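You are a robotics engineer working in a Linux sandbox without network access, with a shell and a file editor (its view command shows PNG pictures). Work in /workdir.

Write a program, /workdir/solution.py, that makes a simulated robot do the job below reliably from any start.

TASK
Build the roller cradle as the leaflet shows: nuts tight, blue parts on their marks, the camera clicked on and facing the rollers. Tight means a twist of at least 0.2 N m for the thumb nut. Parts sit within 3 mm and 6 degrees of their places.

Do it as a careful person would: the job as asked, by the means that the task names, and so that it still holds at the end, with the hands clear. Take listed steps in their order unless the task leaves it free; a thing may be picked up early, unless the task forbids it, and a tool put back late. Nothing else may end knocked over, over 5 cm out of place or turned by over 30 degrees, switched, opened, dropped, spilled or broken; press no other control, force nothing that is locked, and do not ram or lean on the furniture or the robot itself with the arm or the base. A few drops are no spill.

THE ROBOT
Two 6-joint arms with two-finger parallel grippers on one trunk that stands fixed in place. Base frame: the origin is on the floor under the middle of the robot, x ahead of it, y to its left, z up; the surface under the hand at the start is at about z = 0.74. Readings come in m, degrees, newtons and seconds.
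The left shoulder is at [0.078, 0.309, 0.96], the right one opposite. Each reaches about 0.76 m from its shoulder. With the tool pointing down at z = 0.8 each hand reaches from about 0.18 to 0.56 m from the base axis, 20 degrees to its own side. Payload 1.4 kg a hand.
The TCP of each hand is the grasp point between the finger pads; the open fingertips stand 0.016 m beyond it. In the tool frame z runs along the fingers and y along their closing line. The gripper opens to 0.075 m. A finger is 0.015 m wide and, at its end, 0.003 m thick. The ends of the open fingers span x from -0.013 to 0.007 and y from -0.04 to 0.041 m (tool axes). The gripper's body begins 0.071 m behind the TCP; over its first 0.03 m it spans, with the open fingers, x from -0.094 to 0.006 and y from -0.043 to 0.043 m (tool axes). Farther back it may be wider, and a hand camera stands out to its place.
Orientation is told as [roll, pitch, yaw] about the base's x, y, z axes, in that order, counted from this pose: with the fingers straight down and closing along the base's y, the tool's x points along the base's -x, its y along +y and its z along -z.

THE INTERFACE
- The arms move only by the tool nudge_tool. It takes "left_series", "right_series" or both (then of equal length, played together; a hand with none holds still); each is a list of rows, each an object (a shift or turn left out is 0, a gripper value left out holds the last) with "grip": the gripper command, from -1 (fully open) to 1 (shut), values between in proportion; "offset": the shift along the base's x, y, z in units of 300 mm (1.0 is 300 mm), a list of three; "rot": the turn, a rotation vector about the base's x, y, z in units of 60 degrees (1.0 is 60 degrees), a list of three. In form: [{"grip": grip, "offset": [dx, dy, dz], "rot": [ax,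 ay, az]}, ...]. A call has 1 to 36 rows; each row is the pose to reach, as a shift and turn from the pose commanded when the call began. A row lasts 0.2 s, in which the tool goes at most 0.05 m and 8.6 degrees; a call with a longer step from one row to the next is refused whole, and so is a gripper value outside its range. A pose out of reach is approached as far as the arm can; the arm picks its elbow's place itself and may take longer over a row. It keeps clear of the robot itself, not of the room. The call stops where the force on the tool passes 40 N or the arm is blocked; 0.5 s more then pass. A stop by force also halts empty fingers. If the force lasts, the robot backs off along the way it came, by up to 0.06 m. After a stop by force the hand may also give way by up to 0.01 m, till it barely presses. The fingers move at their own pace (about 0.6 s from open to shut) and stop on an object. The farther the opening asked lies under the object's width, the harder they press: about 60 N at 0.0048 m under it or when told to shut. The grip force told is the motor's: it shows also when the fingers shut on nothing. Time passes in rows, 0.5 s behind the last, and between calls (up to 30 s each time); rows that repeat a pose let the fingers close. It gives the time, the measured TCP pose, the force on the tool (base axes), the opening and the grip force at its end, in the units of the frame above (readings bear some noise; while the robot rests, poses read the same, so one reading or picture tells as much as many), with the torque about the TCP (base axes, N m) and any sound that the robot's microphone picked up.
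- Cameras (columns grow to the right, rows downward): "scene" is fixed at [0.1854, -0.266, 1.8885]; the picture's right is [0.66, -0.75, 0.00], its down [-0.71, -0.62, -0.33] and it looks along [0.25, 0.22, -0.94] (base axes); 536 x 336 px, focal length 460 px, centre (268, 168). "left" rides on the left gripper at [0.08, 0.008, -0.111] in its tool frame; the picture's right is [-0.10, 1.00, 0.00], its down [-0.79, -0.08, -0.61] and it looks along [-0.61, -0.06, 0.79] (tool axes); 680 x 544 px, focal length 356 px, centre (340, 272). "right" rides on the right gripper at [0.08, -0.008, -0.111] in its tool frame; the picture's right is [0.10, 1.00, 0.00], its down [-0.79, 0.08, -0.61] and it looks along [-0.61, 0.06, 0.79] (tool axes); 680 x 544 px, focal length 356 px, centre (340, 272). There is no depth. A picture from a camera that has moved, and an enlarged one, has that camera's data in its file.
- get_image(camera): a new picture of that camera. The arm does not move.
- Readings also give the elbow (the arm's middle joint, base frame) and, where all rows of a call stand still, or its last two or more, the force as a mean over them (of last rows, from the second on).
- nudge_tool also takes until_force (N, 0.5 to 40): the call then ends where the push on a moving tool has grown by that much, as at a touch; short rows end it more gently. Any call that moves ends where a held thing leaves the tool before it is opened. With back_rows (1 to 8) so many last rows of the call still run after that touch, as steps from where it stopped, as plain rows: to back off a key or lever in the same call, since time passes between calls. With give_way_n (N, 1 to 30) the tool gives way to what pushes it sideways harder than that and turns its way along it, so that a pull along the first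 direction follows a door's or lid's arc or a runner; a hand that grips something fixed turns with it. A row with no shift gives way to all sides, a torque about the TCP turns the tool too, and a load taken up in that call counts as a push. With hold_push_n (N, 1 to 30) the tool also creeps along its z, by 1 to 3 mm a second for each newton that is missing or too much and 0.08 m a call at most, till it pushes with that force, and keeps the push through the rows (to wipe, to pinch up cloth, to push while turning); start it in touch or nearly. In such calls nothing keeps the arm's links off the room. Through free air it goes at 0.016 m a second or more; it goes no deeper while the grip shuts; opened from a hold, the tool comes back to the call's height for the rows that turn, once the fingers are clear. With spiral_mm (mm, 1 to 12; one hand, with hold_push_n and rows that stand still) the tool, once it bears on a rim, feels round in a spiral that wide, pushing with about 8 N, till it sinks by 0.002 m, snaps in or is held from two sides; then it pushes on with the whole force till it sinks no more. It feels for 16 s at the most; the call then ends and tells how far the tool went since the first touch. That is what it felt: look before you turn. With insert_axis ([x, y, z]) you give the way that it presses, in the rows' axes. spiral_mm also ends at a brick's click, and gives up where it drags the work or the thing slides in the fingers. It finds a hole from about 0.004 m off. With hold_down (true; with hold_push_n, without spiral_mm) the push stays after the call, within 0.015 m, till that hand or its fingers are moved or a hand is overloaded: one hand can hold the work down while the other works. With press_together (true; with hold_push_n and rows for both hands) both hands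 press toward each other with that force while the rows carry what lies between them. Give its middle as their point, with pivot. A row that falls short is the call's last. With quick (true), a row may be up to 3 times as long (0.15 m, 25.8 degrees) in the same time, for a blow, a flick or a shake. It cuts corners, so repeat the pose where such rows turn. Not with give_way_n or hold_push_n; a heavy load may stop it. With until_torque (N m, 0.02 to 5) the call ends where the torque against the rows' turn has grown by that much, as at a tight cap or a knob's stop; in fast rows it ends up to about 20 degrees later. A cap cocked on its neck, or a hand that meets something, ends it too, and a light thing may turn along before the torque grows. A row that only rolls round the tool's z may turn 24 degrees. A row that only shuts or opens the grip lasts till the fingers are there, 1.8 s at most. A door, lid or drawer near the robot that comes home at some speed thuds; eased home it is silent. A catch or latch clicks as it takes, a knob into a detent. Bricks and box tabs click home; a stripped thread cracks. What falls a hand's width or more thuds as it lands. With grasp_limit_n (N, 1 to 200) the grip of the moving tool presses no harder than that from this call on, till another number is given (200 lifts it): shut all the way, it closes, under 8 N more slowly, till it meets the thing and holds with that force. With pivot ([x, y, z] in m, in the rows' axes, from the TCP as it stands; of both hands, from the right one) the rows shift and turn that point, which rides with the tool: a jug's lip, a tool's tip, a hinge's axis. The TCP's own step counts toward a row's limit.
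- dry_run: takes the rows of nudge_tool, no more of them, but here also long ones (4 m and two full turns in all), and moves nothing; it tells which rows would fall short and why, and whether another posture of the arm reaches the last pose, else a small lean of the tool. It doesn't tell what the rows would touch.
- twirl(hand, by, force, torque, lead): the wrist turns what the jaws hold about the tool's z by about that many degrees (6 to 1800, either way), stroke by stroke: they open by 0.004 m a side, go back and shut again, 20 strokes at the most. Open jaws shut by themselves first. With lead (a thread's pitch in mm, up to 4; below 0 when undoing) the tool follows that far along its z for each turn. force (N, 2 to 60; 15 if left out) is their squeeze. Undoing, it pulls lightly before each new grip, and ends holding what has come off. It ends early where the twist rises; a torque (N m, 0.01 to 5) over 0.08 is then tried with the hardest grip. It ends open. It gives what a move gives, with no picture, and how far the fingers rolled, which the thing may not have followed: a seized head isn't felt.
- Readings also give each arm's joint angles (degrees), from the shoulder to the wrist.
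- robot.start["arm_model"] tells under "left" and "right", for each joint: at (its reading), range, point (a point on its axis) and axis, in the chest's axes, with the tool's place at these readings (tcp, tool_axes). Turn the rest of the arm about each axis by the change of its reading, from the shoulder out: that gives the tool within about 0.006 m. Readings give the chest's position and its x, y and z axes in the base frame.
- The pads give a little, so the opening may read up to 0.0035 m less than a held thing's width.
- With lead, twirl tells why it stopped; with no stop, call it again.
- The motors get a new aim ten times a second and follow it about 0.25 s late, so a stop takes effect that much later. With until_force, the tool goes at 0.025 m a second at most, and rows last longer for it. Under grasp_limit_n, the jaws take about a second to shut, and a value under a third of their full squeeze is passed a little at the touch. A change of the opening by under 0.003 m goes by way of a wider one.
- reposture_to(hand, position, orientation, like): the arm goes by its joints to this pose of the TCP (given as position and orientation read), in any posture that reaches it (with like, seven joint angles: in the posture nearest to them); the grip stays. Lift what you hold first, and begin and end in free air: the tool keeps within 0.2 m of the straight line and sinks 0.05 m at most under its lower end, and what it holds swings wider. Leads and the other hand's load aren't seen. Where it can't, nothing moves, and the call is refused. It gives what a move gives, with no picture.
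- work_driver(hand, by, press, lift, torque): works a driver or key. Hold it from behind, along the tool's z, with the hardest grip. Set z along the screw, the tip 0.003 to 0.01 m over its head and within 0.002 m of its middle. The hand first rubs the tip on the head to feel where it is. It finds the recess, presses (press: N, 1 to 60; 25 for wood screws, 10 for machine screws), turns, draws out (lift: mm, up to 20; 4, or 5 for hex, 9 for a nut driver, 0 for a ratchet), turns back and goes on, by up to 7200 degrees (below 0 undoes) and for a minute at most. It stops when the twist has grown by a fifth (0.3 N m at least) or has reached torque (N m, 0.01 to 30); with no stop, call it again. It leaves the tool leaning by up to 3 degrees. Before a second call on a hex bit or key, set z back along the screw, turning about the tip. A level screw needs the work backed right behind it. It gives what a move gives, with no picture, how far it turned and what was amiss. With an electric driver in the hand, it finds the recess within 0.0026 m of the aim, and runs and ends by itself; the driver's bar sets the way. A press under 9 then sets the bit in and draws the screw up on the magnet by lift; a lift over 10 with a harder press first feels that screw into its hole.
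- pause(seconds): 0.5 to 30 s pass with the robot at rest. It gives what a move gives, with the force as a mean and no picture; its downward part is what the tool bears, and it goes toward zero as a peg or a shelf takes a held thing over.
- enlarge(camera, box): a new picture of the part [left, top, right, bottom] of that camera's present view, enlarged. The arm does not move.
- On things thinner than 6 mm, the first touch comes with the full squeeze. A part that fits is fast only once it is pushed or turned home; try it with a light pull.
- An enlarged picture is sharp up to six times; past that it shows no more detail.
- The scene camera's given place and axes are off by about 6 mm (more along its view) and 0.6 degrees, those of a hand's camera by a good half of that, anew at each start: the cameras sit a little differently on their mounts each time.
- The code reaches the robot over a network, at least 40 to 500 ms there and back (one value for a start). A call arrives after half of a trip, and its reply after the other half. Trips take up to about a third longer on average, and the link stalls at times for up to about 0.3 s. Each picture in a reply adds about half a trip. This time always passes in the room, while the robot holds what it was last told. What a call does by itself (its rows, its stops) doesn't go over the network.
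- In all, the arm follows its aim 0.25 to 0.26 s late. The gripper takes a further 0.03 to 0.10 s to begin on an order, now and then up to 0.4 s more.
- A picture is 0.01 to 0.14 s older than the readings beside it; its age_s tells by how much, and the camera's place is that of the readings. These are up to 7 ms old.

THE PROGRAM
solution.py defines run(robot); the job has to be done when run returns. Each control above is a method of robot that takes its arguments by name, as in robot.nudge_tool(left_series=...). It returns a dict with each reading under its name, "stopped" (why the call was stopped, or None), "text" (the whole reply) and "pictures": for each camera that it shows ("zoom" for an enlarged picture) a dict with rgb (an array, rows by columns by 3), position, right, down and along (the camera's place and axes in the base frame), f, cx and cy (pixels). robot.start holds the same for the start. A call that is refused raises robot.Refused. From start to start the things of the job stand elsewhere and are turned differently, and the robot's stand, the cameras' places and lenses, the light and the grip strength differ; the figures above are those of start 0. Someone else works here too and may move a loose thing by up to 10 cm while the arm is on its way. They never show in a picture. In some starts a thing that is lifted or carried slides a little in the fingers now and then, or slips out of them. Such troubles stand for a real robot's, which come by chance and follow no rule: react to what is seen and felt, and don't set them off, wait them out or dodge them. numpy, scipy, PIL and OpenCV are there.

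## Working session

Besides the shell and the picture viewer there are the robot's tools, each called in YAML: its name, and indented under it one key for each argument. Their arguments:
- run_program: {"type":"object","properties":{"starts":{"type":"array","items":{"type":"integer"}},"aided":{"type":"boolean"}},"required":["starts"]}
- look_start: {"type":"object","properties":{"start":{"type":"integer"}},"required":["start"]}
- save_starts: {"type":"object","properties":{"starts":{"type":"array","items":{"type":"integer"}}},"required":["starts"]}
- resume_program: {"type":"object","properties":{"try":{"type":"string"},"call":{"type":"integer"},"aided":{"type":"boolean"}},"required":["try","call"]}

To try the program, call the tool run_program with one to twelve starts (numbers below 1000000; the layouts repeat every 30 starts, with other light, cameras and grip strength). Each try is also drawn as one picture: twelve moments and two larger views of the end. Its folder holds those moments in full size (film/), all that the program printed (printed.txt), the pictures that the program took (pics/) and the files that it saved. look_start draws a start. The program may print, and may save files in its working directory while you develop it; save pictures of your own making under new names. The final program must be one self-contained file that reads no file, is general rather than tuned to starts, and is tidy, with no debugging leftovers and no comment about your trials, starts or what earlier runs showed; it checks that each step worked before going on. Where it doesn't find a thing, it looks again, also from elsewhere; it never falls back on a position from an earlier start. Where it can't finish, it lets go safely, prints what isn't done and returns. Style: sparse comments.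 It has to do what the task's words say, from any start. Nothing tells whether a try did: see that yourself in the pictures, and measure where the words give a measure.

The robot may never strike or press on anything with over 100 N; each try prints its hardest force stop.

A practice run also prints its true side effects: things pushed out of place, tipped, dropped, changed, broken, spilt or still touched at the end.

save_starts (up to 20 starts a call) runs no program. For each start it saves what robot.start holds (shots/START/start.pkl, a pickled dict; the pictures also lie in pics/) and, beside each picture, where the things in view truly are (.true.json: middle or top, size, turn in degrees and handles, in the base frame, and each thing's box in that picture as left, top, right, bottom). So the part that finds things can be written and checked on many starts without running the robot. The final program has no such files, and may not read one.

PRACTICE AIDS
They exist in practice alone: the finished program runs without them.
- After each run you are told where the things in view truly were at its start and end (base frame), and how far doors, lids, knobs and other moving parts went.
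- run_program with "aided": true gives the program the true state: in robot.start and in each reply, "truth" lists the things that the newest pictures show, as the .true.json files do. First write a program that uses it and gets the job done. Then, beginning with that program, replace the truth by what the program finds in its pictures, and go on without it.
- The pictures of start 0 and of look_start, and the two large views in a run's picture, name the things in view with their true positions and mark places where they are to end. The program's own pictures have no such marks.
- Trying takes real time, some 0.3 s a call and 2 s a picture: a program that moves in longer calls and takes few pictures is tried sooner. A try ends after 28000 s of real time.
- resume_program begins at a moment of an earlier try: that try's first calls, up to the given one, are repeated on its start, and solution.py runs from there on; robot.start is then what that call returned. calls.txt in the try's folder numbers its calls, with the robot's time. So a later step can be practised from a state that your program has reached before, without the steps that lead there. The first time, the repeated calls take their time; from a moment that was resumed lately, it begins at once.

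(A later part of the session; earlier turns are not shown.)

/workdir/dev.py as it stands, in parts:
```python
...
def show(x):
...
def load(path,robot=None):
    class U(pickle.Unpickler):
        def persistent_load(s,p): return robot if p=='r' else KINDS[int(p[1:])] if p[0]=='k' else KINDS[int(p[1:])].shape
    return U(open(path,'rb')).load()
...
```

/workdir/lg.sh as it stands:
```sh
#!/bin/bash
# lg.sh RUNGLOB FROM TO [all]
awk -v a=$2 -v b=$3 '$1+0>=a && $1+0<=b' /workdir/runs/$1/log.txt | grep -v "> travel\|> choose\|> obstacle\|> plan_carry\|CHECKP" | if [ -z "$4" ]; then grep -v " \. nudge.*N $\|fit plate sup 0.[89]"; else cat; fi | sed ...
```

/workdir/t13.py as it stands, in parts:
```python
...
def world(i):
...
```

```bash
cd /workdir && cat lib.py tr.py; ls runs/015_start35 | head -30; W=150 ./lg.sh '015_start35' 300 520 | tail -120
```

```text
import glob, pickle, json, os, sys, time
for _f in sorted(glob.glob('/workdir/src/*.py')):
    exec(compile(open(_f).read(), _f, 'exec'), globals())
np.set_printoptions(precision=4, suppress=True, linewidth=200)
def loadpic(png):
    d=json.load(open(png[:-4]+'.json')); d['rgb']=cv2.imread(png)[...,::-1].copy(); return d
def save(n,rgb): cv2.imwrite('/workdir/v/'+n+'.png', np.clip(rgb,0,255).astype(np.uint8)[...,::-1] if rgb.ndim==3 else np.clip(rgb,0,255).astype(np.uint8))
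def ortho(v,T,xr,yr,s):
    """rectified picture of the xy plane of T; mm ranges; s px/mm"""
    xs=(xr[0]+(np.arange(int((xr[1]-xr[0])*s))+.5)/s)*MM; ys=(yr[1]-(np.arange(int((yr[1]-yr[0])*s))+.5)/s)*MM
    X,Y=np.meshgrid(xs,ys); uv=v.project(apply(T,np.stack([X,Y,0*X],-1))).astype(np.float32)
    return cv2.remap(v.rgb,uv[...,0],uv[...,1],cv2.INTER_CUBIC)
def grid(im,xr,yr,s,step=10):
    im=im.copy()
    for x in range(int(math.ceil(xr[0]/step))*step,int(xr[1])+1,step):
        for y in range(int(math.ceil(yr[0]/step))*step,int(yr[1])+1,step):
            cv2.drawMarker(im,(int((x-xr[0])*s),int((yr[1]-y)*s)),(0,255,0),0,5,1)
        cv2.putText(im,str(x),(int((x-xr[0])*s)-10,10),0,.35,(0,255,255))
    for y in range(int(math.ceil(yr[0]/step))*step,int(yr[1])+1,step):
        cv2.putText(im,str(y),(0,int((yr[1]-y)*s)+3),0,.35,(0,255,255))
    return im
def draw(fit,sc=1,gain=1.3,crop=None):
    im=cv2.resize((fit.view.rgb*float(gain)).clip(0,255).astype(np.uint8),None,fx=sc,fy=sc,interpolation=cv2.INTER_CUBIC)
    if not hasattr(fit,'body'): fit.choose_edges()
    if len(fit.body):
        uv,_,_=fit.linearise(); tr=fit.last[3] if hasattr(fit,'last') and len(fit.last[3])==len(uv) else np.ones(len(uv))
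        for p,t in zip(uv,tr):
            x,y=((p+.5)*sc).astype(int)
            if 0<=y<im.shape[0] and 0<=x<im.shape[1]: im[y:y+1+(sc>1.5),x:x+1+(sc>1.5)]=(0,255,0) if t>.5 else (255,0,255)
        if crop is not None and (fit.body==crop).any():
            u=uv[fit.body==crop]*sc; a=np.maximum(u.min(0)-25,0).astype(int); b=(u.max(0)+25).astype(int); im=im[a[1]:b[1],a[0]:b[0]]
    return im
def tile(ims,cols,size=None):
    if size: ims=[cv2.resize(i,None,fx=min(size[0]/i.shape[1],size[1]/i.shape[0]),fy=min(size[0]/i.shape[1],size[1]/i.shape[0]),interpolation=cv2.INTER_AREA) for i in ims]
    h=max(i.shape[0] for i in ims); w=max(i.shape[1] for i in ims)
    M=np.zeros(((len(ims)+cols-1)//cols*h,cols*w,3),np.uint8)
    for k,i in enumerate(ims): M[k//cols*h:k//cols*h+i.shape[0],k%cols*w:k%cols*w+i.shape[1]]=i
    return M
def mosaic(i):
    v=View.__new__(View); v.__dict__=pickle.load(open(glob.glob(f'/workdir/runs/*_start{i}/mosaic.pkl')[0],'rb')); return v
def overlay(v,things,sc=1,text=True):
    im=cv2.resize(v.rgb,None,fx=sc,fy=sc,interpolation=cv2.INTER_AREA).copy()
    for t in things:
        i,_=t.shape.facing(t.T,v.T[:3,3]); p=apply(t.T,t.shape.points[i]+unit(t.shape.n1[i]+t.shape.n2[i])*1e-4); p=p[~t.shape.hides(t.T,v.T[:3,3],p)&v.shows(p,2)]
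        u=((v.project(p)+.5)*sc).astype(int); im[u[:,1],u[:,0]]=(0,255,0)
        if text and len(u): cv2.putText(im,'%s %.2f'%(t.kind.name[:9],t.score),tuple(u.max(0).tolist()),0,.4,(0,255,255))
    return im
NAMES={'cradle bracket':BRACKET,'cradle rail':RAIL,'roller saddle':SADDLE,'roller':ROLLER,'end stop':STOP,'camera post':POST,'thumb nut':NUT,'camera':CAMERA}
def compare(w,i):
    from tr import truth
    out=[]
    for t in truth(i%30):
        k=NAMES[t['name']]; c=[x for x in w.all(k) if norm(x.centre-t['centre'])<.03]
        if not c: out.append('MISS %s %s'%(k.name,t['centre'])); continue
        x=min(c,key=lambda x:norm(x.centre-t['centre'])); R=standing(0,0,0,t['yaw']*DEG+(k is CAMERA)*math.pi); a=norm(difference(k.nearest_twin(x.T,R),R)[3:])/DEG
        if a>12 and t['tilt']<20: out.append('YAW %s %d'%(k.name,a))
    return out
MOUNT={'left':pose([0.0805,0.0079,-0.1107],rot([-0.4967,-0.5463,1.6015])),'right':pose([0.0805,-0.0079,-0.1107],rot([-0.5339,-0.483,1.4154]))}
import json, pickle, numpy as np
def truth(i):
    out=[]
    for c in ('scene','left','right'):
        for t in json.load(open(f'shots/{i}/pics/000_{c}.true.json'))['things']:
            if not any(o['name']==t['name'] and o.get('centre')==t.get('centre') for o in out): out.append(t)
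    return out
def start(i): return pickle.load(open(f'shots/{i}/start.pkl','rb'))
calls.txt
ck0048.pkl
ck0090.pkl
ck0134.pkl
ck0165.pkl
ck0190.pkl
ck0272.pkl
ck0376.pkl
ck0466.pkl
film
film.png
log.txt
o
pics
printed.txt
s
solution.py
 342 583.3 > stroke right
 343 587.5 settle 0 [0.2 -0.3 1.0 0.0 -0.2 0.1] -> [0.2 -0.3 1.0 0.0 -0.2 0.1] 
 344 588.7 > stroke right
 346 593.8 > stroke right
 348 598.1 fit nut sup 0.79 seen 62 d [0.1 -0.0 0.1 0.1 -0.0 -0.1] x2 0
 349 599.4 settle 1 [1.8 -0.7 -0.7 -0.1 -0.1 -0.4] -> [0.3 -0.4 -0.6 -0.1 0.2 -0.3] 
 350 600.5 > stroke right
 352 605.5 > stroke right
 353 610.0 settle 0 [-0.2 -0.2 0.7 -0.2 0.0 -0.0] -> [-0.2 -0.2 0.7 -0.2 0.0 -0.0] 
 354 611.2 > stroke right
 356 616.3 > stroke right
 357 620.5 settle 0 [0.3 -1.0 -0.2 0.0 -0.0 -0.0] -> [0.3 -1.0 -0.2 0.0 -0.0 -0.0] 
 358 621.5 > stroke right
 360 626.9 > stroke right
 362 631.2 fit nut sup 0.81 seen 63 d [0.2 -0.1 0.1 0.2 0.0 -0.2] x2 0
 362 631.2 settle 0 [1.1 0.0 0.6 0.1 -0.3 0.0] -> [1.1 0.0 0.6 0.1 -0.3 0.0] 
 363 632.7 > stroke right
 364 636.5 . nudge r 32 [433.8 -100.2 814.4] F [2 2 1] Tz -0.08 gap 25.7 15N STOP stopped in row 11 (right hand): the torque grew by the amount asked;
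 364 636.5 < stroke stopped in row 11 (right hand): the torque grew by the amount asked; the commanded pose is now the measured one 
 365 637.5 > stroke right
 367 639.8 fit nut sup 0.80 seen 63 d [0.1 0.0 -0.2 -0.0 -0.1 0.2] x2 0
 370 643.2 settle 3 [0.6 1.8 0.2 0.0 0.0 -0.8] -> [0.4 1.4 1.3 -0.0 0.1 -1.8] 
 370 643.2 > tighten right 3.927
 372 645.5 > twist right
 372 645.5 < twist 1.05 
 372 645.5 < tighten True 
 372 645.5 > let_go right 0.039
 375 649.1 < screw right 
 376 649.1 fit nut sup 0.84 seen 55 d [-0.1 0.1 0.3 0.1 -0.1 1.5] x2 0
 376 649.1 < build cpu 5
 376 649.1 BUILT <at thumb nut [108 36]> [-0.1 -0.1 0.3 0.1 0.1 1.5]
 376 649.1 > build <at thumb nut [-108 -36]>
 376 649.1 < choose <thumb nut [216 349 766]> 
 376 649.1 < plan_carry <carry left 0.0 w26 o42 lean 15 to [356 109 756]> 
 376 649.1 > pick <thumb nut [216 349 766]> <carry left 0.0 w26 o42 lean 15 to [356 109 756]>
 379 662.2 fit nut sup 0.84 seen 58 d [1.1 2.2 -0.5 -0.1 -0.0 -2.8] x2 1
 381 664.9 settle 1 [0.9 -0.2 -3.0 -0.1 -0.2 0.2] -> [0.8 -0.6 -1.7 -0.0 -0.2 0.2] 
 383 666.4 fit nut sup 0.80 seen 73 d [0.2 -1.1 0.8 -0.1 -0.0 -6.5] x2 2
 391 675.6 settle 8 [2.1 -1.2 -2.2 -0.0 -0.2 8.7] -> [1.5 -1.1 -0.6 -0.0 -0.1 -0.2] FAIL
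 394 678.5 fit nut sup 0.91 seen 56 d [0.4 0.2 0.1 -0.0 -0.3 0.1] x2 0
 394 678.5 > seat left <at thumb nut [-108 -36]>
 395 682.5 > insert left <at thumb nut [-108 -36]> 0.0072
 395 682.5 > align left 0.015
 396 682.5 fit nut sup 0.82 seen 57 d [0.0 -0.0 0.0 0.1 -0.1 0.1] x2 0
 401 688.3 settle 5 [-2.2 -1.0 -14.8 -0.1 0.7 -0.6] -> [-0.3 -0.2 -0.6 0.1 -0.2 0.2] 
 402 688.3 fit nut sup 0.83 seen 56 d [-0.1 -0.0 0.1 -0.3 0.0 0.1] x2 0
 404 690.8 settle 2 [0.2 0.4 -5.4 0.3 -0.1 0.1] -> [-0.5 -0.1 0.2 0.1 -0.3 0.0] 
 404 690.8 > press left
 405 692.0 < press -0.0005286 
 406 693.4 > stroke left -3
 407 696.5 > let_go left 0.039
 410 700.4 > screw <thumb nut [356 108 789]>
 412 705.4 fit nut sup 0.72 seen 58 d [0.1 0.1 -0.6 0.2 -0.1 0.4] x2 0
 415 709.4 settle 3 [0.5 0.9 -23.3 -0.2 0.3 0.2] -> [0.6 -0.3 0.2 -0.3 -0.3 -0.0] 
 416 711.1 > stroke left
 418 716.4 > stroke left
 420 721.6 settle 1 [2.2 -1.3 0.5 -0.5 -0.3 0.5] -> [0.7 -0.9 0.3 -0.4 -0.1 -0.2] 
 421 722.6 > stroke left
 423 727.7 > stroke left
 425 733.0 settle 1 [2.4 -1.5 -0.5 -0.3 -0.2 0.2] -> [-0.6 -0.6 -0.6 -0.0 0.1 -0.1] 
 426 734.0 > stroke left
 428 739.1 > stroke left
 430 743.4 fit nut sup 0.72 seen 62 d [0.1 0.2 -0.2 -0.0 -0.1 0.0] x2 0
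 430 743.4 settle 0 [0.7 -1.3 -0.2 -0.3 -0.1 -0.3] -> [0.7 -1.3 -0.2 -0.3 -0.1 -0.3] 
 431 744.8 > stroke left
 433 749.9 > stroke left
 434 754.1 settle 0 [-0.8 -1.4 0.1 -0.3 -0.0 -0.3] -> [-0.8 -1.4 0.1 -0.3 -0.0 -0.3] 
 435 755.3 > stroke left
 437 760.4 > stroke left
 440 766.7 settle 2 [2.1 -0.0 0.1 -0.2 -0.4 0.1] -> [0.9 -0.2 -0.1 -0.0 -0.1 0.1] 
 441 767.7 > stroke left
 443 772.6 > stroke left
 445 776.8 fit nut sup 0.71 seen 63 d [-0.1 0.1 0.3 0.2 -0.2 -0.4] x2 0
 445 776.8 settle 0 [0.4 0.6 0.9 -0.4 -0.1 -0.2] -> [0.4 0.6 0.9 -0.4 -0.1 -0.2] 
 446 778.1 > stroke left
 448 783.6 > stroke left
 449 787.8 settle 0 [1.0 -0.8 0.7 -0.1 -0.2 0.1] -> [1.0 -0.8 0.7 -0.1 -0.2 0.1] 
 450 789.0 > stroke left
 452 799.1 > stroke left
 454 804.4 settle 1 [2.1 -0.6 -0.3 -0.1 -0.2 0.0] -> [-0.2 -0.7 -0.2 -0.2 0.3 -0.4] 
 455 805.4 > stroke left
 457 815.1 > stroke left
 459 819.4 fit nut sup 0.75 seen 52 d [0.0 0.2 -0.8 0.1 0.1 0.9] x2 0
 460 820.7 settle 1 [1.3 -1.6 -0.2 -0.3 -0.1 -0.2] -> [0.1 -0.1 -0.6 0.1 0.2 -0.1] 
 460 820.7 > tighten left 4.014
 462 823.0 > twist left
 462 823.0 < twist 0.4695 
 462 823.0 < tighten True 
 462 823.0 > let_go left 0.039
 465 826.7 < screw left 
 466 826.7 fit nut sup 0.83 seen 43 d [0.2 0.3 -1.3 0.3 -0.1 0.1] x2 1
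 466 826.7 < build cpu 5
 466 826.7 BUILT <at thumb nut [-108 -36]> [-0.4 0.2 -1.3 0.1 0.3 0.1]
 466 826.7 > build <at thumb nut [108 -36]>
 466 826.7 TROUBLE no loose thumb nut is found
 466 826.7 > recover
 467 829.0 > overview
 477 833.2 > search
 477 833.2 > scan_at
 479 838.2 fit post sup 0.93 seen 60 d [0.3 0.5 -0.2 -0.1 -0.2 -0.1] x2 0
 479 838.2 > scan_at
 481 840.8 fit post sup 0.90 seen 80 d [0.5 -0.1 -0.4 -0.0 -0.0 0.3] x2 0
 481 840.8 > scan_at
 483 845.5 > scan_at
 485 850.8 fit roller sup 0.85 seen 33 d [2.1 1.3 0.0 -0.0 -0.0 1.6] x2 1
 485 850.8 fit roller sup 0.86 seen 44 d [-0.1 0.8 0.3 -0.0 0.0 0.3] x2 0
 485 850.8 TROUBLE no loose thumb nut is found
 485 850.8 > recover
 486 853.5 > overview
 496 858.6 > search
 496 858.6 > scan_at
 498 863.4 fit post sup 0.92 seen 60 d [-1.2 0.8 -0.3 -0.0 -0.2 -0.2] x2 1
 498 863.4 > scan_at
 500 865.8 fit post sup 0.90 seen 80 d [0.1 -1.3 -0.4 -0.1 0.1 0.3] x2 0
 500 865.8 > scan_at
 502 870.6 > scan_at
 504 875.9 fit roller sup 0.85 seen 33 d [0.8 0.4 0.0 -0.0 -0.0 0.1] x2 0
 504 875.9 fit roller sup 0.91 seen 44 d [0.6 0.4 0.3 -0.0 0.0 0.2] x2 0
 504 875.9 TROUBLE no loose thumb nut is found
 504 875.9 Traceback (most recent call last):
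```

```bash
cd /workdir && ls runs/ | tail -8; ls runs/015_start35/film | head -20; du -sh runs; df -h . | tail -1; ls v | tail -20; ls start0/pics
```

```text
011_start5
012_start5
013_start5
014_start5
015_start31
015_start35
015_start36
015_start38
00_0s.png
01_47s.png
02_75s.png
03_124s.png
04_153s.png
05_217s.png
06_270s.png
07_395s.png
08_489s.png
09_677s.png
10_798s.png
11_876s.png
1.7G	runs
/dev/vda        252G  4.5G   77G   6% /
a.png
b.png
c.png
scenes0.png
scenes1.png
scenes2.png
000_left.json
000_left.png
000_right.json
000_right.png
000_scene.json
000_scene.png
```

```bash
cd /workdir && grep world runs/015_start35/log.txt | cut -c1-1200; cat > t14.py <<'E'
from dev import *
for n in (48,190,272,376,466):
    job,_=load('/workdir/runs/015_start35/ck%04d.pkl'%n)
    print(n,[show(t)+'%.2f/%.0f%s'%(t.score,t.doubt,'B'*t.built) for t in job.world.things if t.kind in (NUT,CAMERA,BOARD)])
E
python3 t14.py; grep -n "BUILT\|TROUBLE" runs/015_start35/log.txt
```

```text
  48  116.6 world <plate [392 1 754]>90/0 <leaflet [644 -19 865]>59/7 <board [426 379 752]>93/3 <rack [506 -316 758]>100/3 <roller [578 -298 771]>100/3 <roller [530 -310 771]>100/3 <roller [481 -321 770]>100/3 <roller [432 -333 770]>100/3 <saddle [369 206 767]>94/3 <saddle [407 490 767]>95/3 <end stop [217 248 790]>95/3 <camera post [339 -418 788]>94/3 <rail [230 72 750]>88/3 <thumb nut [564 407 765]>87/3 <thumb nut [216 349 766]>91/3 <thumb nut [448 278 765]>87/3 <camera [204 -279 755]>97/3 <bracket [282 -252 760]>96/3 <bracket [464 -217 760]>92/3 <bracket [567 247 760]>92/3 <bracket [516 518 760]>86/3 lack ['thumb nut']
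48 ['<board [426 379 752]>0.93/3', '<thumb nut [564 407 765]>0.87/3', '<thumb nut [216 349 766]>0.91/3', '<thumb nut [448 278 765]>0.87/3', '<camera [204 -279 755]>0.97/3']
190 ['<board [426 379 752]>0.93/3', '<thumb nut [564 407 765]>0.87/3', '<thumb nut [216 349 766]>0.91/3', '<thumb nut [448 276 766]>0.92/3', '<camera [204 -279 755]>0.97/3']
272 ['<board [426 379 752]>0.93/3', '<thumb nut [429 109 781]>0.87/1B', '<thumb nut [216 349 766]>0.91/3', '<thumb nut [448 276 766]>0.92/3', '<camera [204 -279 755]>0.97/3']
376 ['<board [426 379 752]>0.93/3', '<thumb nut [429 109 781]>0.87/1B', '<thumb nut [216 349 766]>0.91/3', '<thumb nut [428 -107 782]>0.92/1B', '<camera [204 -279 755]>0.97/3']
466 ['<board [426 379 752]>0.93/3', '<thumb nut [429 109 781]>0.87/1B', '<thumb nut [356 109 781]>0.91/1B', '<thumb nut [428 -107 782]>0.92/1B', '<camera [204 -279 755]>0.97/3']
177:  90  171.0 BUILT <at bracket [-95 30]> [-0.0 -0.1 -0.4 0.1 -0.6 -0.7]
254: 134  221.1 BUILT <at bracket [95 30]> [0.4 0.6 -0.7 0.3 -0.7 -0.1]
317: 165  266.3 BUILT <at bracket [-95 -30]> [-0.3 0.8 -1.0 0.5 0.2 1.3]
372: 190  298.9 BUILT <at bracket [95 -30]> [-0.7 -0.7 -1.2 0.7 0.8 0.2]
521: 272  463.8 BUILT <at thumb nut [-108 36]> [-0.4 0.2 -1.3 0.0 -0.3 0.7]
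699: 376  649.1 BUILT <at thumb nut [108 36]> [-0.1 -0.1 0.3 0.1 0.1 1.5]
856: 466  826.7 BUILT <at thumb nut [-108 -36]> [-0.4 0.2 -1.3 0.1 0.3 0.1]
860: 466  826.7   TROUBLE no loose thumb nut is found
884: 485  850.8   TROUBLE no loose thumb nut is found
908: 504  875.9   TROUBLE no loose thumb nut is found
924:    if not p.thing: job.build(step[i:]); log('BUILT',show(p),f1(difference(inv(job.plate.T)@p.thing.T,inv(job.plate.T)@p.kind.nearest_twin(p.goal(job.plate),p.thing.T))/UNITS)); checkpoint()
```

View /workdir/runs/015_start35/film.png

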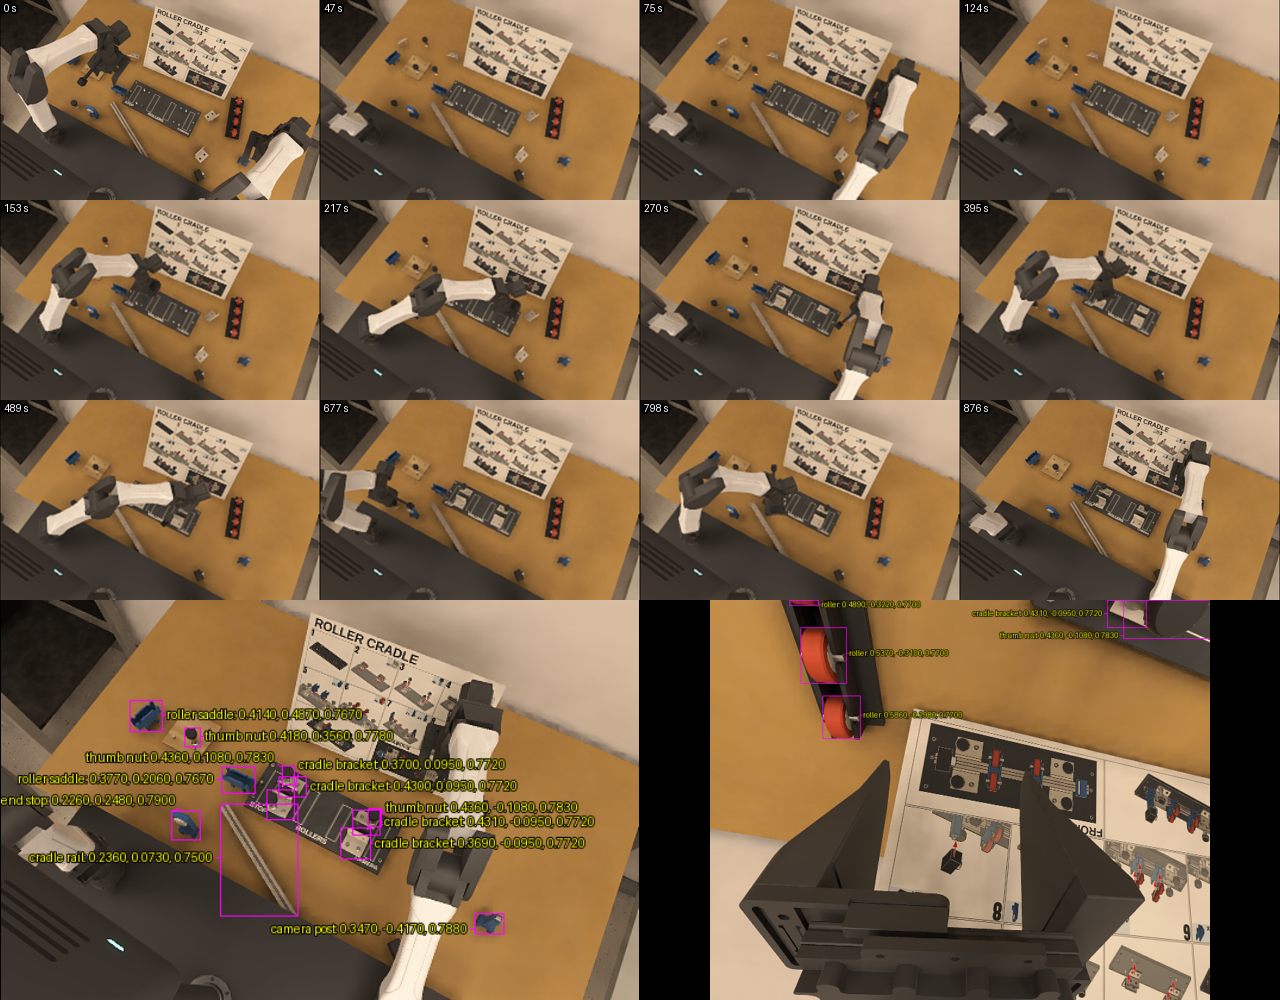

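```bash
cd /workdir && grep "BUILT\|TROUBLE" runs/015_start38/log.txt; W=150 ./lg.sh '015_start38' 620 680 | tail -70; ls runs/015_start36/pics
```

```text
  77  132.8 BUILT <at bracket [-95 30]> [0.0 0.8 -0.2 0.5 0.0 -0.7]
 119  191.7 BUILT <at bracket [95 30]> [0.3 0.1 0.4 -0.2 0.3 0.7]
 122  201.8   TROUBLE the bracket is not where it was
 150  242.2 BUILT <at bracket [-95 -30]> [-0.3 0.1 -0.7 0.7 0.1 0.2]
 182  288.1 BUILT <at bracket [95 -30]> [0.3 0.1 -0.6 0.6 0.0 -0.5]
 383  612.4 BUILT <at thumb nut [-108 36]> [0.1 -0.0 -0.2 -0.4 -0.0 3.3]
 489  816.7 BUILT <at thumb nut [108 36]> [0.2 0.1 0.8 0.2 0.1 -0.3]
 671 1051.8   TROUBLE the thumb nut is not where it was
 949 1396.2    TROUBLE the thumb nut does not go in
    if not p.thing: job.build(step[i:]); log('BUILT',show(p),f1(difference(inv(job.plate.T)@p.thing.T,inv(job.plate.T)@p.kind.nearest_twin(p.goal(job.plate),p.thing.T))/UNITS)); checkpoint()
 624 988.1 settle 8 [13.1 -3.1 5.4 0.2 -2.7 -0.1] -> [11.7 -3.0 6.6 0.3 -2.4 -0.2] FAIL
 625 988.1 fit nut sup 0.85 seen 60 d [-0.1 0.0 0.1 0.2 0.2 0.0] x2 0
 633 998.8 settle 8 [11.9 -3.0 6.4 0.0 -2.6 -0.2] -> [11.3 -2.9 6.4 0.2 -2.5 -0.2] FAIL
 634 998.8 fit nut sup 0.86 seen 61 d [-0.1 0.0 0.1 0.2 0.2 -0.1] x2 0
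 642 1009.8 settle 8 [11.9 -3.4 6.7 -0.0 -2.7 -0.1] -> [11.8 -3.6 5.0 0.1 -2.5 -0.2] FAIL
 643 1009.8 fit nut sup 0.84 seen 62 d [-0.1 0.0 -0.0 0.1 0.2 -0.1] x2 0
 651 1020.6 settle 8 [11.9 -3.5 5.2 -0.0 -2.7 -0.1] -> [12.2 -3.6 8.4 0.2 -2.5 -0.2] FAIL
 652 1020.6 fit nut sup 0.89 seen 61 d [-0.0 0.1 -0.0 0.2 0.1 0.0] x2 0
 660 1031.4 settle 8 [11.8 -3.7 6.8 0.0 -2.5 -0.2] -> [11.4 -3.3 5.8 0.1 -2.5 -0.3] FAIL
 663 1035.5 settle 3 [11.4 -3.3 0.8 0.1 -2.5 -0.3] -> [11.5 -3.7 5.3 0.3 -2.3 -0.3] FAIL
 663 1035.5 > press left
 664 1037.3 < press -0.006694 
 665 1038.7 > stroke left -3
 666 1042.0 > let_go left 0.039
 669 1046.1 < choose <thumb nut [642 232 766]> 
 669 1046.1 < obstacle <thumb nut [453 73 782]> 
 669 1046.1 < plan_carry <carry left 0.0 w26 o42 lean 13 to [380 345 740]> 
 669 1046.1 > pick <thumb nut [453 73 782]> <carry left 0.0 w26 o42 lean 13 to [380 345 740]>
 671 1051.8 fit nut sup 0.34 seen 52 d [0.3 1.1 -0.0 -0.0 -0.2 2.0] x2 1
 671 1051.8 TROUBLE the thumb nut is not where it was
 671 1051.8 > recover
 672 1054.4 > scan_at
 674 1056.8 fit board sup 0.77 seen 82 d [-3.1 -0.6 -0.7 -0.3 0.5 2.9] x2 5
 674 1056.8 fit saddle sup 0.97 seen 101 d [0.0 0.5 0.1 0.1 -0.2 -0.2] x2 0
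 674 1056.8 fit rail sup 0.96 seen 256 d [1.1 -1.7 -1.2 -0.1 -2.1 0.2] x2 28
 674 1056.8 fit nut sup 0.87 seen 41 d [0.1 0.4 -0.3 0.1 -0.0 -0.4] x2 0
 674 1056.8 < choose <thumb nut [642 232 766]> 
 674 1056.8 < plan_carry <carry left 0.5 w26 o42 lean 30 to [459 64 756]> 
 674 1056.8 > pick <thumb nut [642 232 766]> <carry left 0.5 w26 o42 lean 30 to [459 64 756]>
 676 1062.4 fit nut sup 0.89 seen 65 d [-0.2 -1.2 -0.7 0.2 -0.0 -1.4] x2 1
000_left.json
000_left.png
000_right.json
000_right.png
000_scene.json
000_scene.png
006_scene.json
006_scene.png
007_zoom.json
007_zoom.png
008_zoom.json
008_zoom.png
009_zoom.json
009_zoom.png
010_zoom.json
010_zoom.png
011_zoom.json
011_zoom.png
012_zoom.json
012_zoom.png
013_zoom.json
013_zoom.png
014_zoom.json
014_zoom.png
015_zoom.json
015_zoom.png
016_zoom.json
016_zoom.png
```

View /workdir/runs/015_start38/film.png

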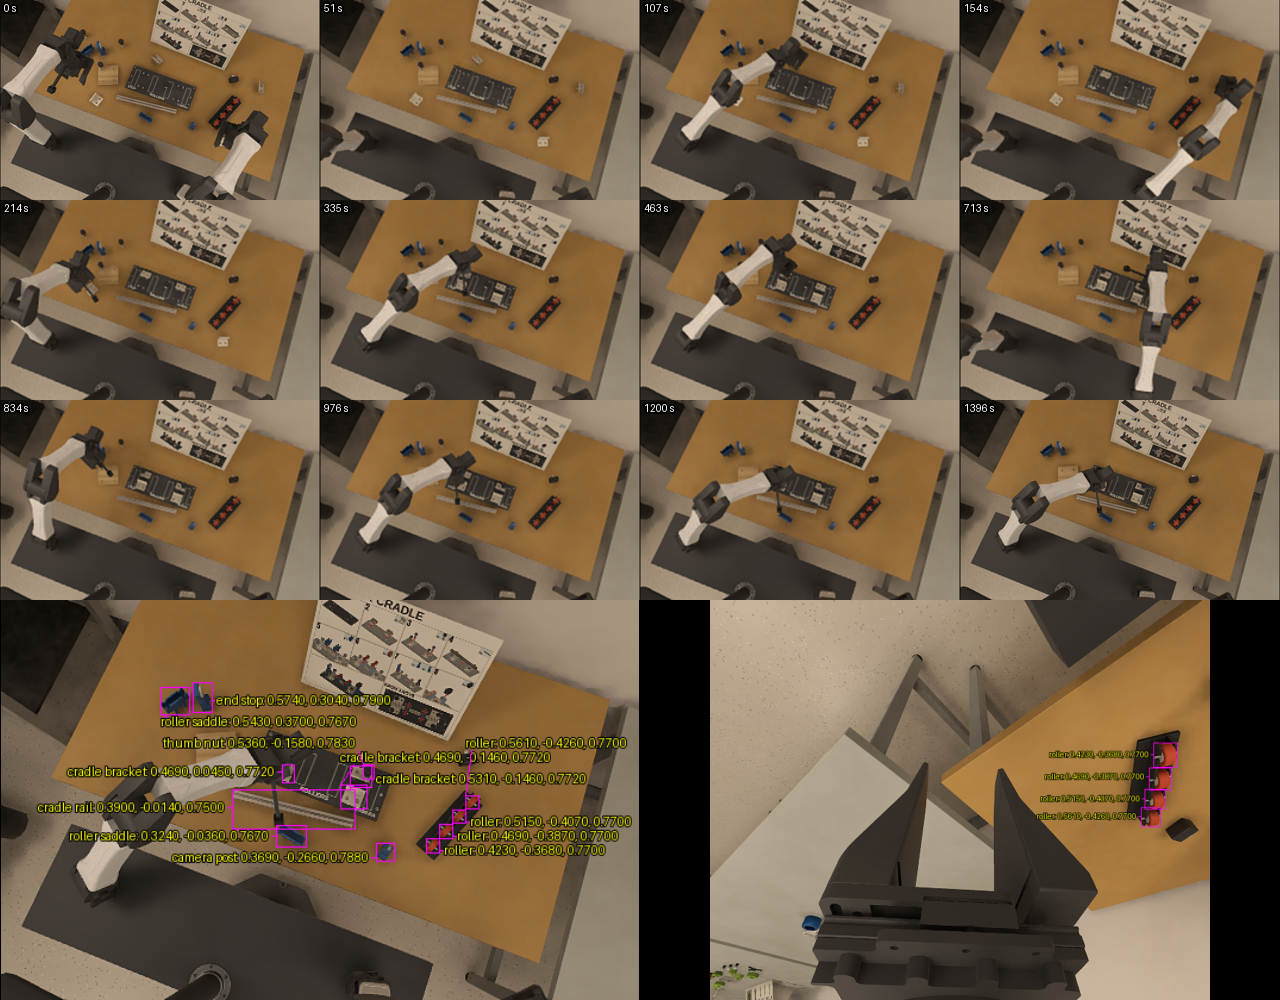

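```bash
cd /workdir && W=170 ./lg.sh '015_start38' 489 545 all | head -90; ls runs/015_start38/o | sed -n '/^05[0-4]/p' | tr '\n' ' '
```

```text
 489 816.7 fit plate sup 0.92 seen 322 d [0.6 -0.3 0.2 0.0 0.0 -0.1] x2 5
 489 816.7 fit nut sup 0.83 seen 61 d [-0.0 -0.3 0.9 0.1 -0.2 -0.3] x2 0
 489 816.7 < build cpu 5
 489 816.7 BUILT <at thumb nut [108 36]> [0.2 0.1 0.8 0.2 0.1 -0.3]
 489 816.7 > build <at thumb nut [-108 -36]>
 489 816.7 < choose <thumb nut [488 277 778]> 
 489 816.7 < plan_carry <carry left 0.0 w26 o42 lean 15 to [459 64 756]> 
 489 816.7 > pick <thumb nut [488 277 778]> <carry left 0.0 w26 o42 lean 15 to [459 64 756]>
 490 825.0 . nudge r 27 [97.5 -525.2 1029.1] F [-0 -0 -0] Tz 0.01 gap 39.2 0N 
 491 829.4 . nudge l 18 [487.2 269.6 843.0] F [2 0 1] Tz 0.01 gap 42.3 0N 
 492 829.4 fit nut sup 0.85 seen 57 d [0.2 0.5 -0.4 0.1 0.1 3.3] x2 1
 492 829.4 fit saddle sup 0.97 seen 98 d [1.0 1.4 0.3 -0.0 0.0 0.1] x2 0
 492 829.4 fit stop sup 0.94 seen 46 d [1.2 1.4 -0.1 0.1 0.0 0.2] x2 0
 493 831.2 . nudge l 3 [486.5 269.7 822.7] F [-3 -0 0] Tz 0.00 gap 42.3 0N 
 494 832.5 . nudge l 3 [487.1 269.6 820.7] F [2 0 0] Tz -0.02 gap 42.3 0N 
 495 833.8 . nudge l 3 [486.9 269.3 819.4] F [0 1 1] Tz -0.01 gap 42.3 0N 
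 496 835.1 . nudge l 3 [487.2 269.5 819.0] F [3 0 0] Tz 0.02 gap 42.3 0N 
 497 836.4 . nudge l 3 [487.3 269.7 818.7] F [1 -0 -0] Tz 0.01 gap 42.3 0N 
 498 837.7 . nudge l 3 [487.3 270.2 818.7] F [3 -0 1] Tz -0.03 gap 42.3 0N 
 499 839.0 . nudge l 3 [486.9 270.4 818.9] F [3 -0 1] Tz 0.01 gap 42.3 0N 
 500 840.3 . nudge l 3 [486.8 270.0 818.7] F [1 -1 0] Tz 0.03 gap 42.3 0N 
 501 841.6 . nudge l 3 [486.9 269.8 818.9] F [1 0 0] Tz 0.01 gap 42.3 0N 
 501 841.6 settle 8 [5.8 -3.3 1.3 1.5 -0.9 -0.3] -> [5.4 -2.8 5.3 1.7 -0.7 -0.3] FAIL
 502 843.1 . nudge l 4 [485.4 269.9 804.1] F [-3 1 -1] Tz -0.04 gap 42.3 0N 
 503 843.1 fit nut sup 0.75 seen 70 d [-0.4 -0.5 -0.2 0.0 0.1 3.8] x2 1
 504 844.7 . nudge l 3 [486.8 269.2 802.6] F [2 -0 -1] Tz -0.04 gap 42.3 0N 
 505 846.0 . nudge l 3 [487.7 269.2 802.6] F [1 1 1] Tz 0.00 gap 42.3 0N 
 506 847.3 . nudge l 3 [486.3 269.2 802.8] F [-1 -0 0] Tz 0.00 gap 42.3 0N 
 507 848.6 . nudge l 3 [486.3 268.9 802.7] F [-1 2 0] Tz -0.03 gap 42.3 0N 
 508 849.9 . nudge l 3 [486.3 269.1 802.8] F [0 0 1] Tz 0.01 gap 42.3 0N 
 509 851.2 . nudge l 3 [486.3 269.4 802.8] F [1 -0 1] Tz -0.01 gap 42.3 0N 
 510 852.5 . nudge l 3 [486.3 269.3 802.8] F [1 0 -0] Tz 0.04 gap 42.3 0N 
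 511 853.8 . nudge l 3 [486.3 269.2 802.6] F [0 -0 0] Tz -0.02 gap 42.3 0N 
 511 853.8 settle 8 [6.4 -3.8 1.8 1.5 -0.6 3.2] -> [5.8 -3.4 3.5 1.6 -0.4 -0.4] FAIL
 512 854.9 . nudge l 1 [486.5 269.0 802.6] F [-1 0 0] Tz 0.01 gap 26.1 51N 
 513 856.8 . nudge l 6 [479.7 271.4 834.1] F [-0 -0 -1] Tz 0.04 gap 26.1 51N 
 514 856.8 fit nut sup 0.86 seen 64 d [1.8 -0.3 0.9 -1.7 -5.6 -0.0] x2 25
 514 856.8 > seat left <at thumb nut [-108 -36]>
 515 859.7 . nudge l 9 [455.5 50.0 831.5] F [0 -0 0] Tz 0.04 gap 26.1 51N 
 515 859.7 > insert left <at thumb nut [-108 -36]> 0.0072
 515 859.7 > align left 0.015
 516 859.7 fit plate sup 0.90 seen 168 d [-0.3 1.1 0.2 -0.0 0.1 0.2] x2 16
 516 859.7 fit nut sup 0.82 seen 64 d [-0.0 0.0 -0.0 0.1 0.0 -0.0] x2 0
 517 861.4 . nudge l 3 [456.2 49.6 821.4] F [-2 1 -1] Tz 0.04 gap 26.1 51N 
 518 862.7 . nudge l 3 [455.5 49.0 820.6] F [-2 3 0] Tz 0.01 gap 25.9 51N 
 519 864.0 . nudge l 3 [455.9 49.6 819.9] F [3 -2 -1] Tz -0.05 gap 25.9 51N 
 520 865.3 . nudge l 3 [455.9 50.2 819.6] F [2 -2 2] Tz 0.00 gap 25.9 51N 
 521 866.6 . nudge l 3 [455.9 50.3 819.6] F [4 -3 2] Tz 0.00 gap 25.9 51N 
 522 867.9 . nudge l 3 [456.1 50.4 819.9] F [6 -4 2] Tz 0.05 gap 25.9 51N 
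 523 869.1 . nudge l 3 [456.0 50.4 819.6] F [3 -3 2] Tz 0.03 gap 25.9 50N 
 524 870.5 . nudge l 3 [456.2 50.5 819.8] F [6 -3 2] Tz 0.02 gap 25.9 51N 
 524 870.5 settle 8 [6.4 -0.7 -9.1 0.7 -1.2 -0.8] -> [5.9 -0.2 2.9 1.1 -0.8 -0.4] FAIL
 525 870.5 fit plate sup 0.89 seen 165 d [0.1 -0.0 0.2 -0.0 0.1 -0.0] x2 3
 525 870.5 fit nut sup 0.81 seen 63 d [-0.2 0.1 0.1 0.4 0.1 -0.0] x2 0
 526 872.2 . nudge l 3 [456.5 50.6 819.6] F [4 -3 1] Tz 0.02 gap 25.9 51N 
 527 873.5 . nudge l 3 [456.4 50.7 819.5] F [2 -2 2] Tz 0.01 gap 25.9 51N 
 528 874.8 . nudge l 3 [456.5 50.7 819.6] F [4 -2 1] Tz 0.01 gap 25.9 51N 
 529 876.1 . nudge l 3 [456.6 50.8 819.6] F [2 -3 2] Tz 0.05 gap 25.9 51N 
 530 877.4 . nudge l 3 [456.4 50.8 819.5] F [1 -1 0] Tz -0.01 gap 25.9 51N 
 531 878.7 . nudge l 3 [457.7 50.8 819.4] F [3 -3 2] Tz 0.00 gap 25.9 50N 
 532 880.0 . nudge l 3 [456.9 51.1 819.7] F [1 -1 0] Tz 0.01 gap 25.9 51N 
 533 881.3 . nudge l 3 [457.6 51.0 819.6] F [2 -3 1] Tz 0.03 gap 25.9 51N 
 533 881.3 settle 8 [6.2 -0.5 2.9 0.7 -0.8 -0.4] -> [5.3 -0.1 3.2 1.0 -0.8 -0.3] FAIL
 534 881.3 fit plate sup 0.88 seen 164 d [-0.6 -0.6 -0.2 -0.0 0.0 -0.1] x2 7
 534 881.3 fit nut sup 0.76 seen 63 d [-0.1 0.1 0.0 0.5 0.2 0.0] x2 0
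 535 882.8 . nudge l 2 [457.3 51.2 819.4] F [1 0 -0] Tz -0.02 gap 25.9 51N 
 536 884.1 . nudge l 3 [457.5 51.2 819.5] F [2 -2 1] Tz -0.01 gap 25.9 51N 
 537 885.3 . nudge l 3 [457.3 51.2 819.3] F [-2 2 0] Tz -0.03 gap 25.9 50N 
 538 886.6 . nudge l 3 [457.5 51.1 819.4] F [1 -1 2] Tz -0.02 gap 25.9 51N 
 539 888.0 . nudge l 3 [457.4 51.4 819.4] F [-2 1 2] Tz -0.06 gap 25.9 52N 
 540 889.3 . nudge l 3 [457.3 51.3 819.3] F [-2 2 2] Tz -0.03 gap 25.9 51N 
 541 890.7 . nudge l 3 [457.4 51.4 819.4] F [-0 -0 2] Tz -0.01 gap 25.9 51N 
 542 892.0 . nudge l 3 [457.2 51.2 819.4] F [-2 0 1] Tz -0.02 gap 25.9 50N 
 542 892.0 settle 8 [4.9 -1.1 3.0 0.5 -1.0 -0.4] -> [5.1 -1.2 3.2 0.7 -0.8 -0.3] FAIL
 543 892.0 fit plate sup 0.88 seen 162 d [-0.4 0.1 -0.3 -0.0 0.1 0.0] x2 4
 543 892.0 fit nut sup 0.76 seen 63 d [-0.0 0.2 -0.1 0.3 0.0 0.0] x2 0
 544 893.5 . nudge l 2 [458.2 51.0 819.8] F [4 -2 2] Tz -0.03 gap 25.7 51N 
 545 894.8 . nudge l 3 [458.0 51.1 819.7] F [2 -2 1] Tz -0.03 gap 25.7 51N 
0503_nut.jpg 0514_nut.jpg 0516_nut.jpg 0516_plate.jpg 0525_nut.jpg 0525_plate.jpg 0534_nut.jpg 0534_plate.jpg 0543_nut.jpg 0543_plate.jpg 
```

```bash
cd /workdir && for s in 31 35 38; do echo == $s; grep -n "STOP\|repos\|BUILT\|TROUBLE\|REFUSED" runs/015_start$s/log.txt | sed 's/  */ /g' | cut -c1-130; grep "FAIL" runs/015_start$s/log.txt | awk '{printf "%s ",$1}'; echo; done
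```

```text
== 31
1: 1 1.0 . repos l 0 [276.2 445.0 1014.3] F [0 1 0] Tz -0.02 gap 75.1 0N 
2: 2 2.1 . repos r 0 [249.3 -483.3 962.0] F [0 0 0] Tz 0.03 gap 75.1 0N 
190: 108 204.9 BUILT <at bracket [-95 30]> [0.4 1.0 0.3 0.8 -0.1 -0.6]
252: 139 251.8 BUILT <at bracket [95 30]> [-0.7 0.0 0.1 0.1 0.5 0.2]
392: 223 392.9 BUILT <at bracket [-95 -30]> [0.1 -0.2 -0.4 -1.0 0.3 0.3]
480: 275 469.1 BUILT <at bracket [95 -30]> [0.4 -0.6 -0.7 -0.0 -0.7 -0.6]
958: 629 1077.2 . nudge l 1 [570.5 11.1 808.5] F [-1 0 -1] Tz -0.01 gap 23.9 0N STOP stopped in row 1 (left hand): the held thing 
960: 630 1078.5 . nudge l 14 [571.0 11.4 805.4] F [-3 3 1] Tz -0.07 gap 23.9 1N STOP stopped in row 2 (left hand): the torque grew
995: 654 1118.9 . nudge l 15 [589.1 14.3 805.0] F [-1 1 0] Tz -0.04 gap 25.7 14N STOP stopped in row 5 (left hand): the torque gre
1025: 671 1141.7 BUILT <at thumb nut [-108 36]> [0.1 0.2 0.5 1.0 -0.1 2.8]
1127: 730 1254.5 TROUBLE the thumb nut is not where it was
1139: 735 1266.9 TROUBLE the thumb nut is not where it was
1305: 850 1486.0 . nudge r 28 [585.9 -208.7 807.1] F [-0 -0 0] Tz -0.01 gap 25.6 8N STOP stopped in row 15 (right hand): the torqu
1329: 861 1501.4 BUILT <at thumb nut [108 36]> [-0.6 0.2 -0.1 -0.1 0.2 1.6]
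1543:1017 1763.7 . repos l 0 [521.4 11.5 838.7] F [-2 2 2] Tz 0.00 gap 39.4 0N 
1544:1017 1763.7 TROUBLE out of reach
1572: if not p.thing: job.build(step[i:]); log('BUILT',show(p),f1(difference(inv(job.plate.T)@p.thing.T,inv(job.plate.T)@p.kind.ne
73 82 102 133 185 194 203 212 246 255 372 384 417 443 456 468 480 493 505 517 530 542 554 567 579 591 604 616 628 646 665 754 877 890 899 908 917 926 944 968 981 993 n=S.n; 
== 35
1: 1 0.8 . repos l 0 [336.4 209.0 964.4] F [0 0 0] Tz -0.03 gap 75.1 0N 
2: 2 1.6 . repos r 0 [291.0 -418.4 960.2] F [-1 1 1] Tz 0.00 gap 75.1 0N 
177: 90 171.0 BUILT <at bracket [-95 30]> [-0.0 -0.1 -0.4 0.1 -0.6 -0.7]
254: 134 221.1 BUILT <at bracket [95 30]> [0.4 0.6 -0.7 0.3 -0.7 -0.1]
317: 165 266.3 BUILT <at bracket [-95 -30]> [-0.3 0.8 -1.0 0.5 0.2 1.3]
372: 190 298.9 BUILT <at bracket [95 -30]> [-0.7 -0.7 -1.2 0.7 0.8 0.2]
521: 272 463.8 BUILT <at thumb nut [-108 36]> [-0.4 0.2 -1.3 0.0 -0.3 0.7]
674: 364 636.5 . nudge r 32 [433.8 -100.2 814.4] F [2 2 1] Tz -0.08 gap 25.7 15N STOP stopped in row 11 (right hand): the torque g
699: 376 649.1 BUILT <at thumb nut [108 36]> [-0.1 -0.1 0.3 0.1 0.1 1.5]
856: 466 826.7 BUILT <at thumb nut [-108 -36]> [-0.4 0.2 -1.3 0.1 0.3 0.1]
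860: 466 826.7 TROUBLE no loose thumb nut is found
884: 485 850.8 TROUBLE no loose thumb nut is found
908: 504 875.9 TROUBLE no loose thumb nut is found
924: if not p.thing: job.build(step[i:]); log('BUILT',show(p),f1(difference(inv(job.plate.T)@p.thing.T,inv(job.plate.T)@p.kind.nea
73 116 156 296 391 
== 38
1: 1 0.8 . repos l 0 [345.7 281.2 964.8] F [-0 0 -0] Tz -0.01 gap 75.1 0N 
2: 2 1.7 . repos r 0 [294.4 -406.8 959.8] F [0 1 1] Tz 0.04 gap 75.1 0N 
147: 77 132.8 BUILT <at bracket [-95 30]> [0.0 0.8 -0.2 0.5 0.0 -0.7]
218: 119 191.7 BUILT <at bracket [95 30]> [0.3 0.1 0.4 -0.2 0.3 0.7]
232: 122 201.8 TROUBLE the bracket is not where it was
292: 150 242.2 BUILT <at bracket [-95 -30]> [-0.3 0.1 -0.7 0.7 0.1 0.2]
356: 182 288.1 BUILT <at bracket [95 -30]> [0.3 0.1 -0.6 0.6 0.0 -0.5]
589: 341 556.1 . nudge l 24 [535.2 50.2 822.8] F [-2 1 0] Tz -0.03 gap 25.9 11N STOP stopped in row 7 (left hand): the torque grew
615: 358 581.1 . nudge l 13 [543.3 46.8 824.6] F [4 -0 2] Tz -0.05 gap 24.5 0N STOP stopped in row 8 (left hand): the held thing l
669: 383 612.4 BUILT <at thumb nut [-108 36]> [0.1 -0.0 -0.2 -0.4 -0.0 3.3]
823: 472 796.9 . nudge r 33 [538.3 -152.8 816.1] F [5 1 2] Tz -0.09 gap 25.9 11N STOP stopped in row 13 (right hand): the torque g
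853: 489 816.7 BUILT <at thumb nut [108 36]> [0.2 0.1 0.8 0.2 0.1 -0.3]
1106: 671 1051.8 TROUBLE the thumb nut is not where it was
1474: 949 1396.2 TROUBLE the thumb nut does not go in
1490: if not p.thing: job.build(step[i:]); log('BUILT',show(p),f1(difference(inv(job.plate.T)@p.thing.T,inv(job.plate.T)@p.kind.ne
96 111 172 197 215 231 268 301 369 483 501 511 524 533 542 551 560 563 574 583 592 601 610 613 624 633 642 651 660 663 685 695 708 717 726 735 744 747 758 767 776 785 794 797 808 817 826 835 844 847 858 867 876 885 894 897 908 917 926 935 944 947 
```

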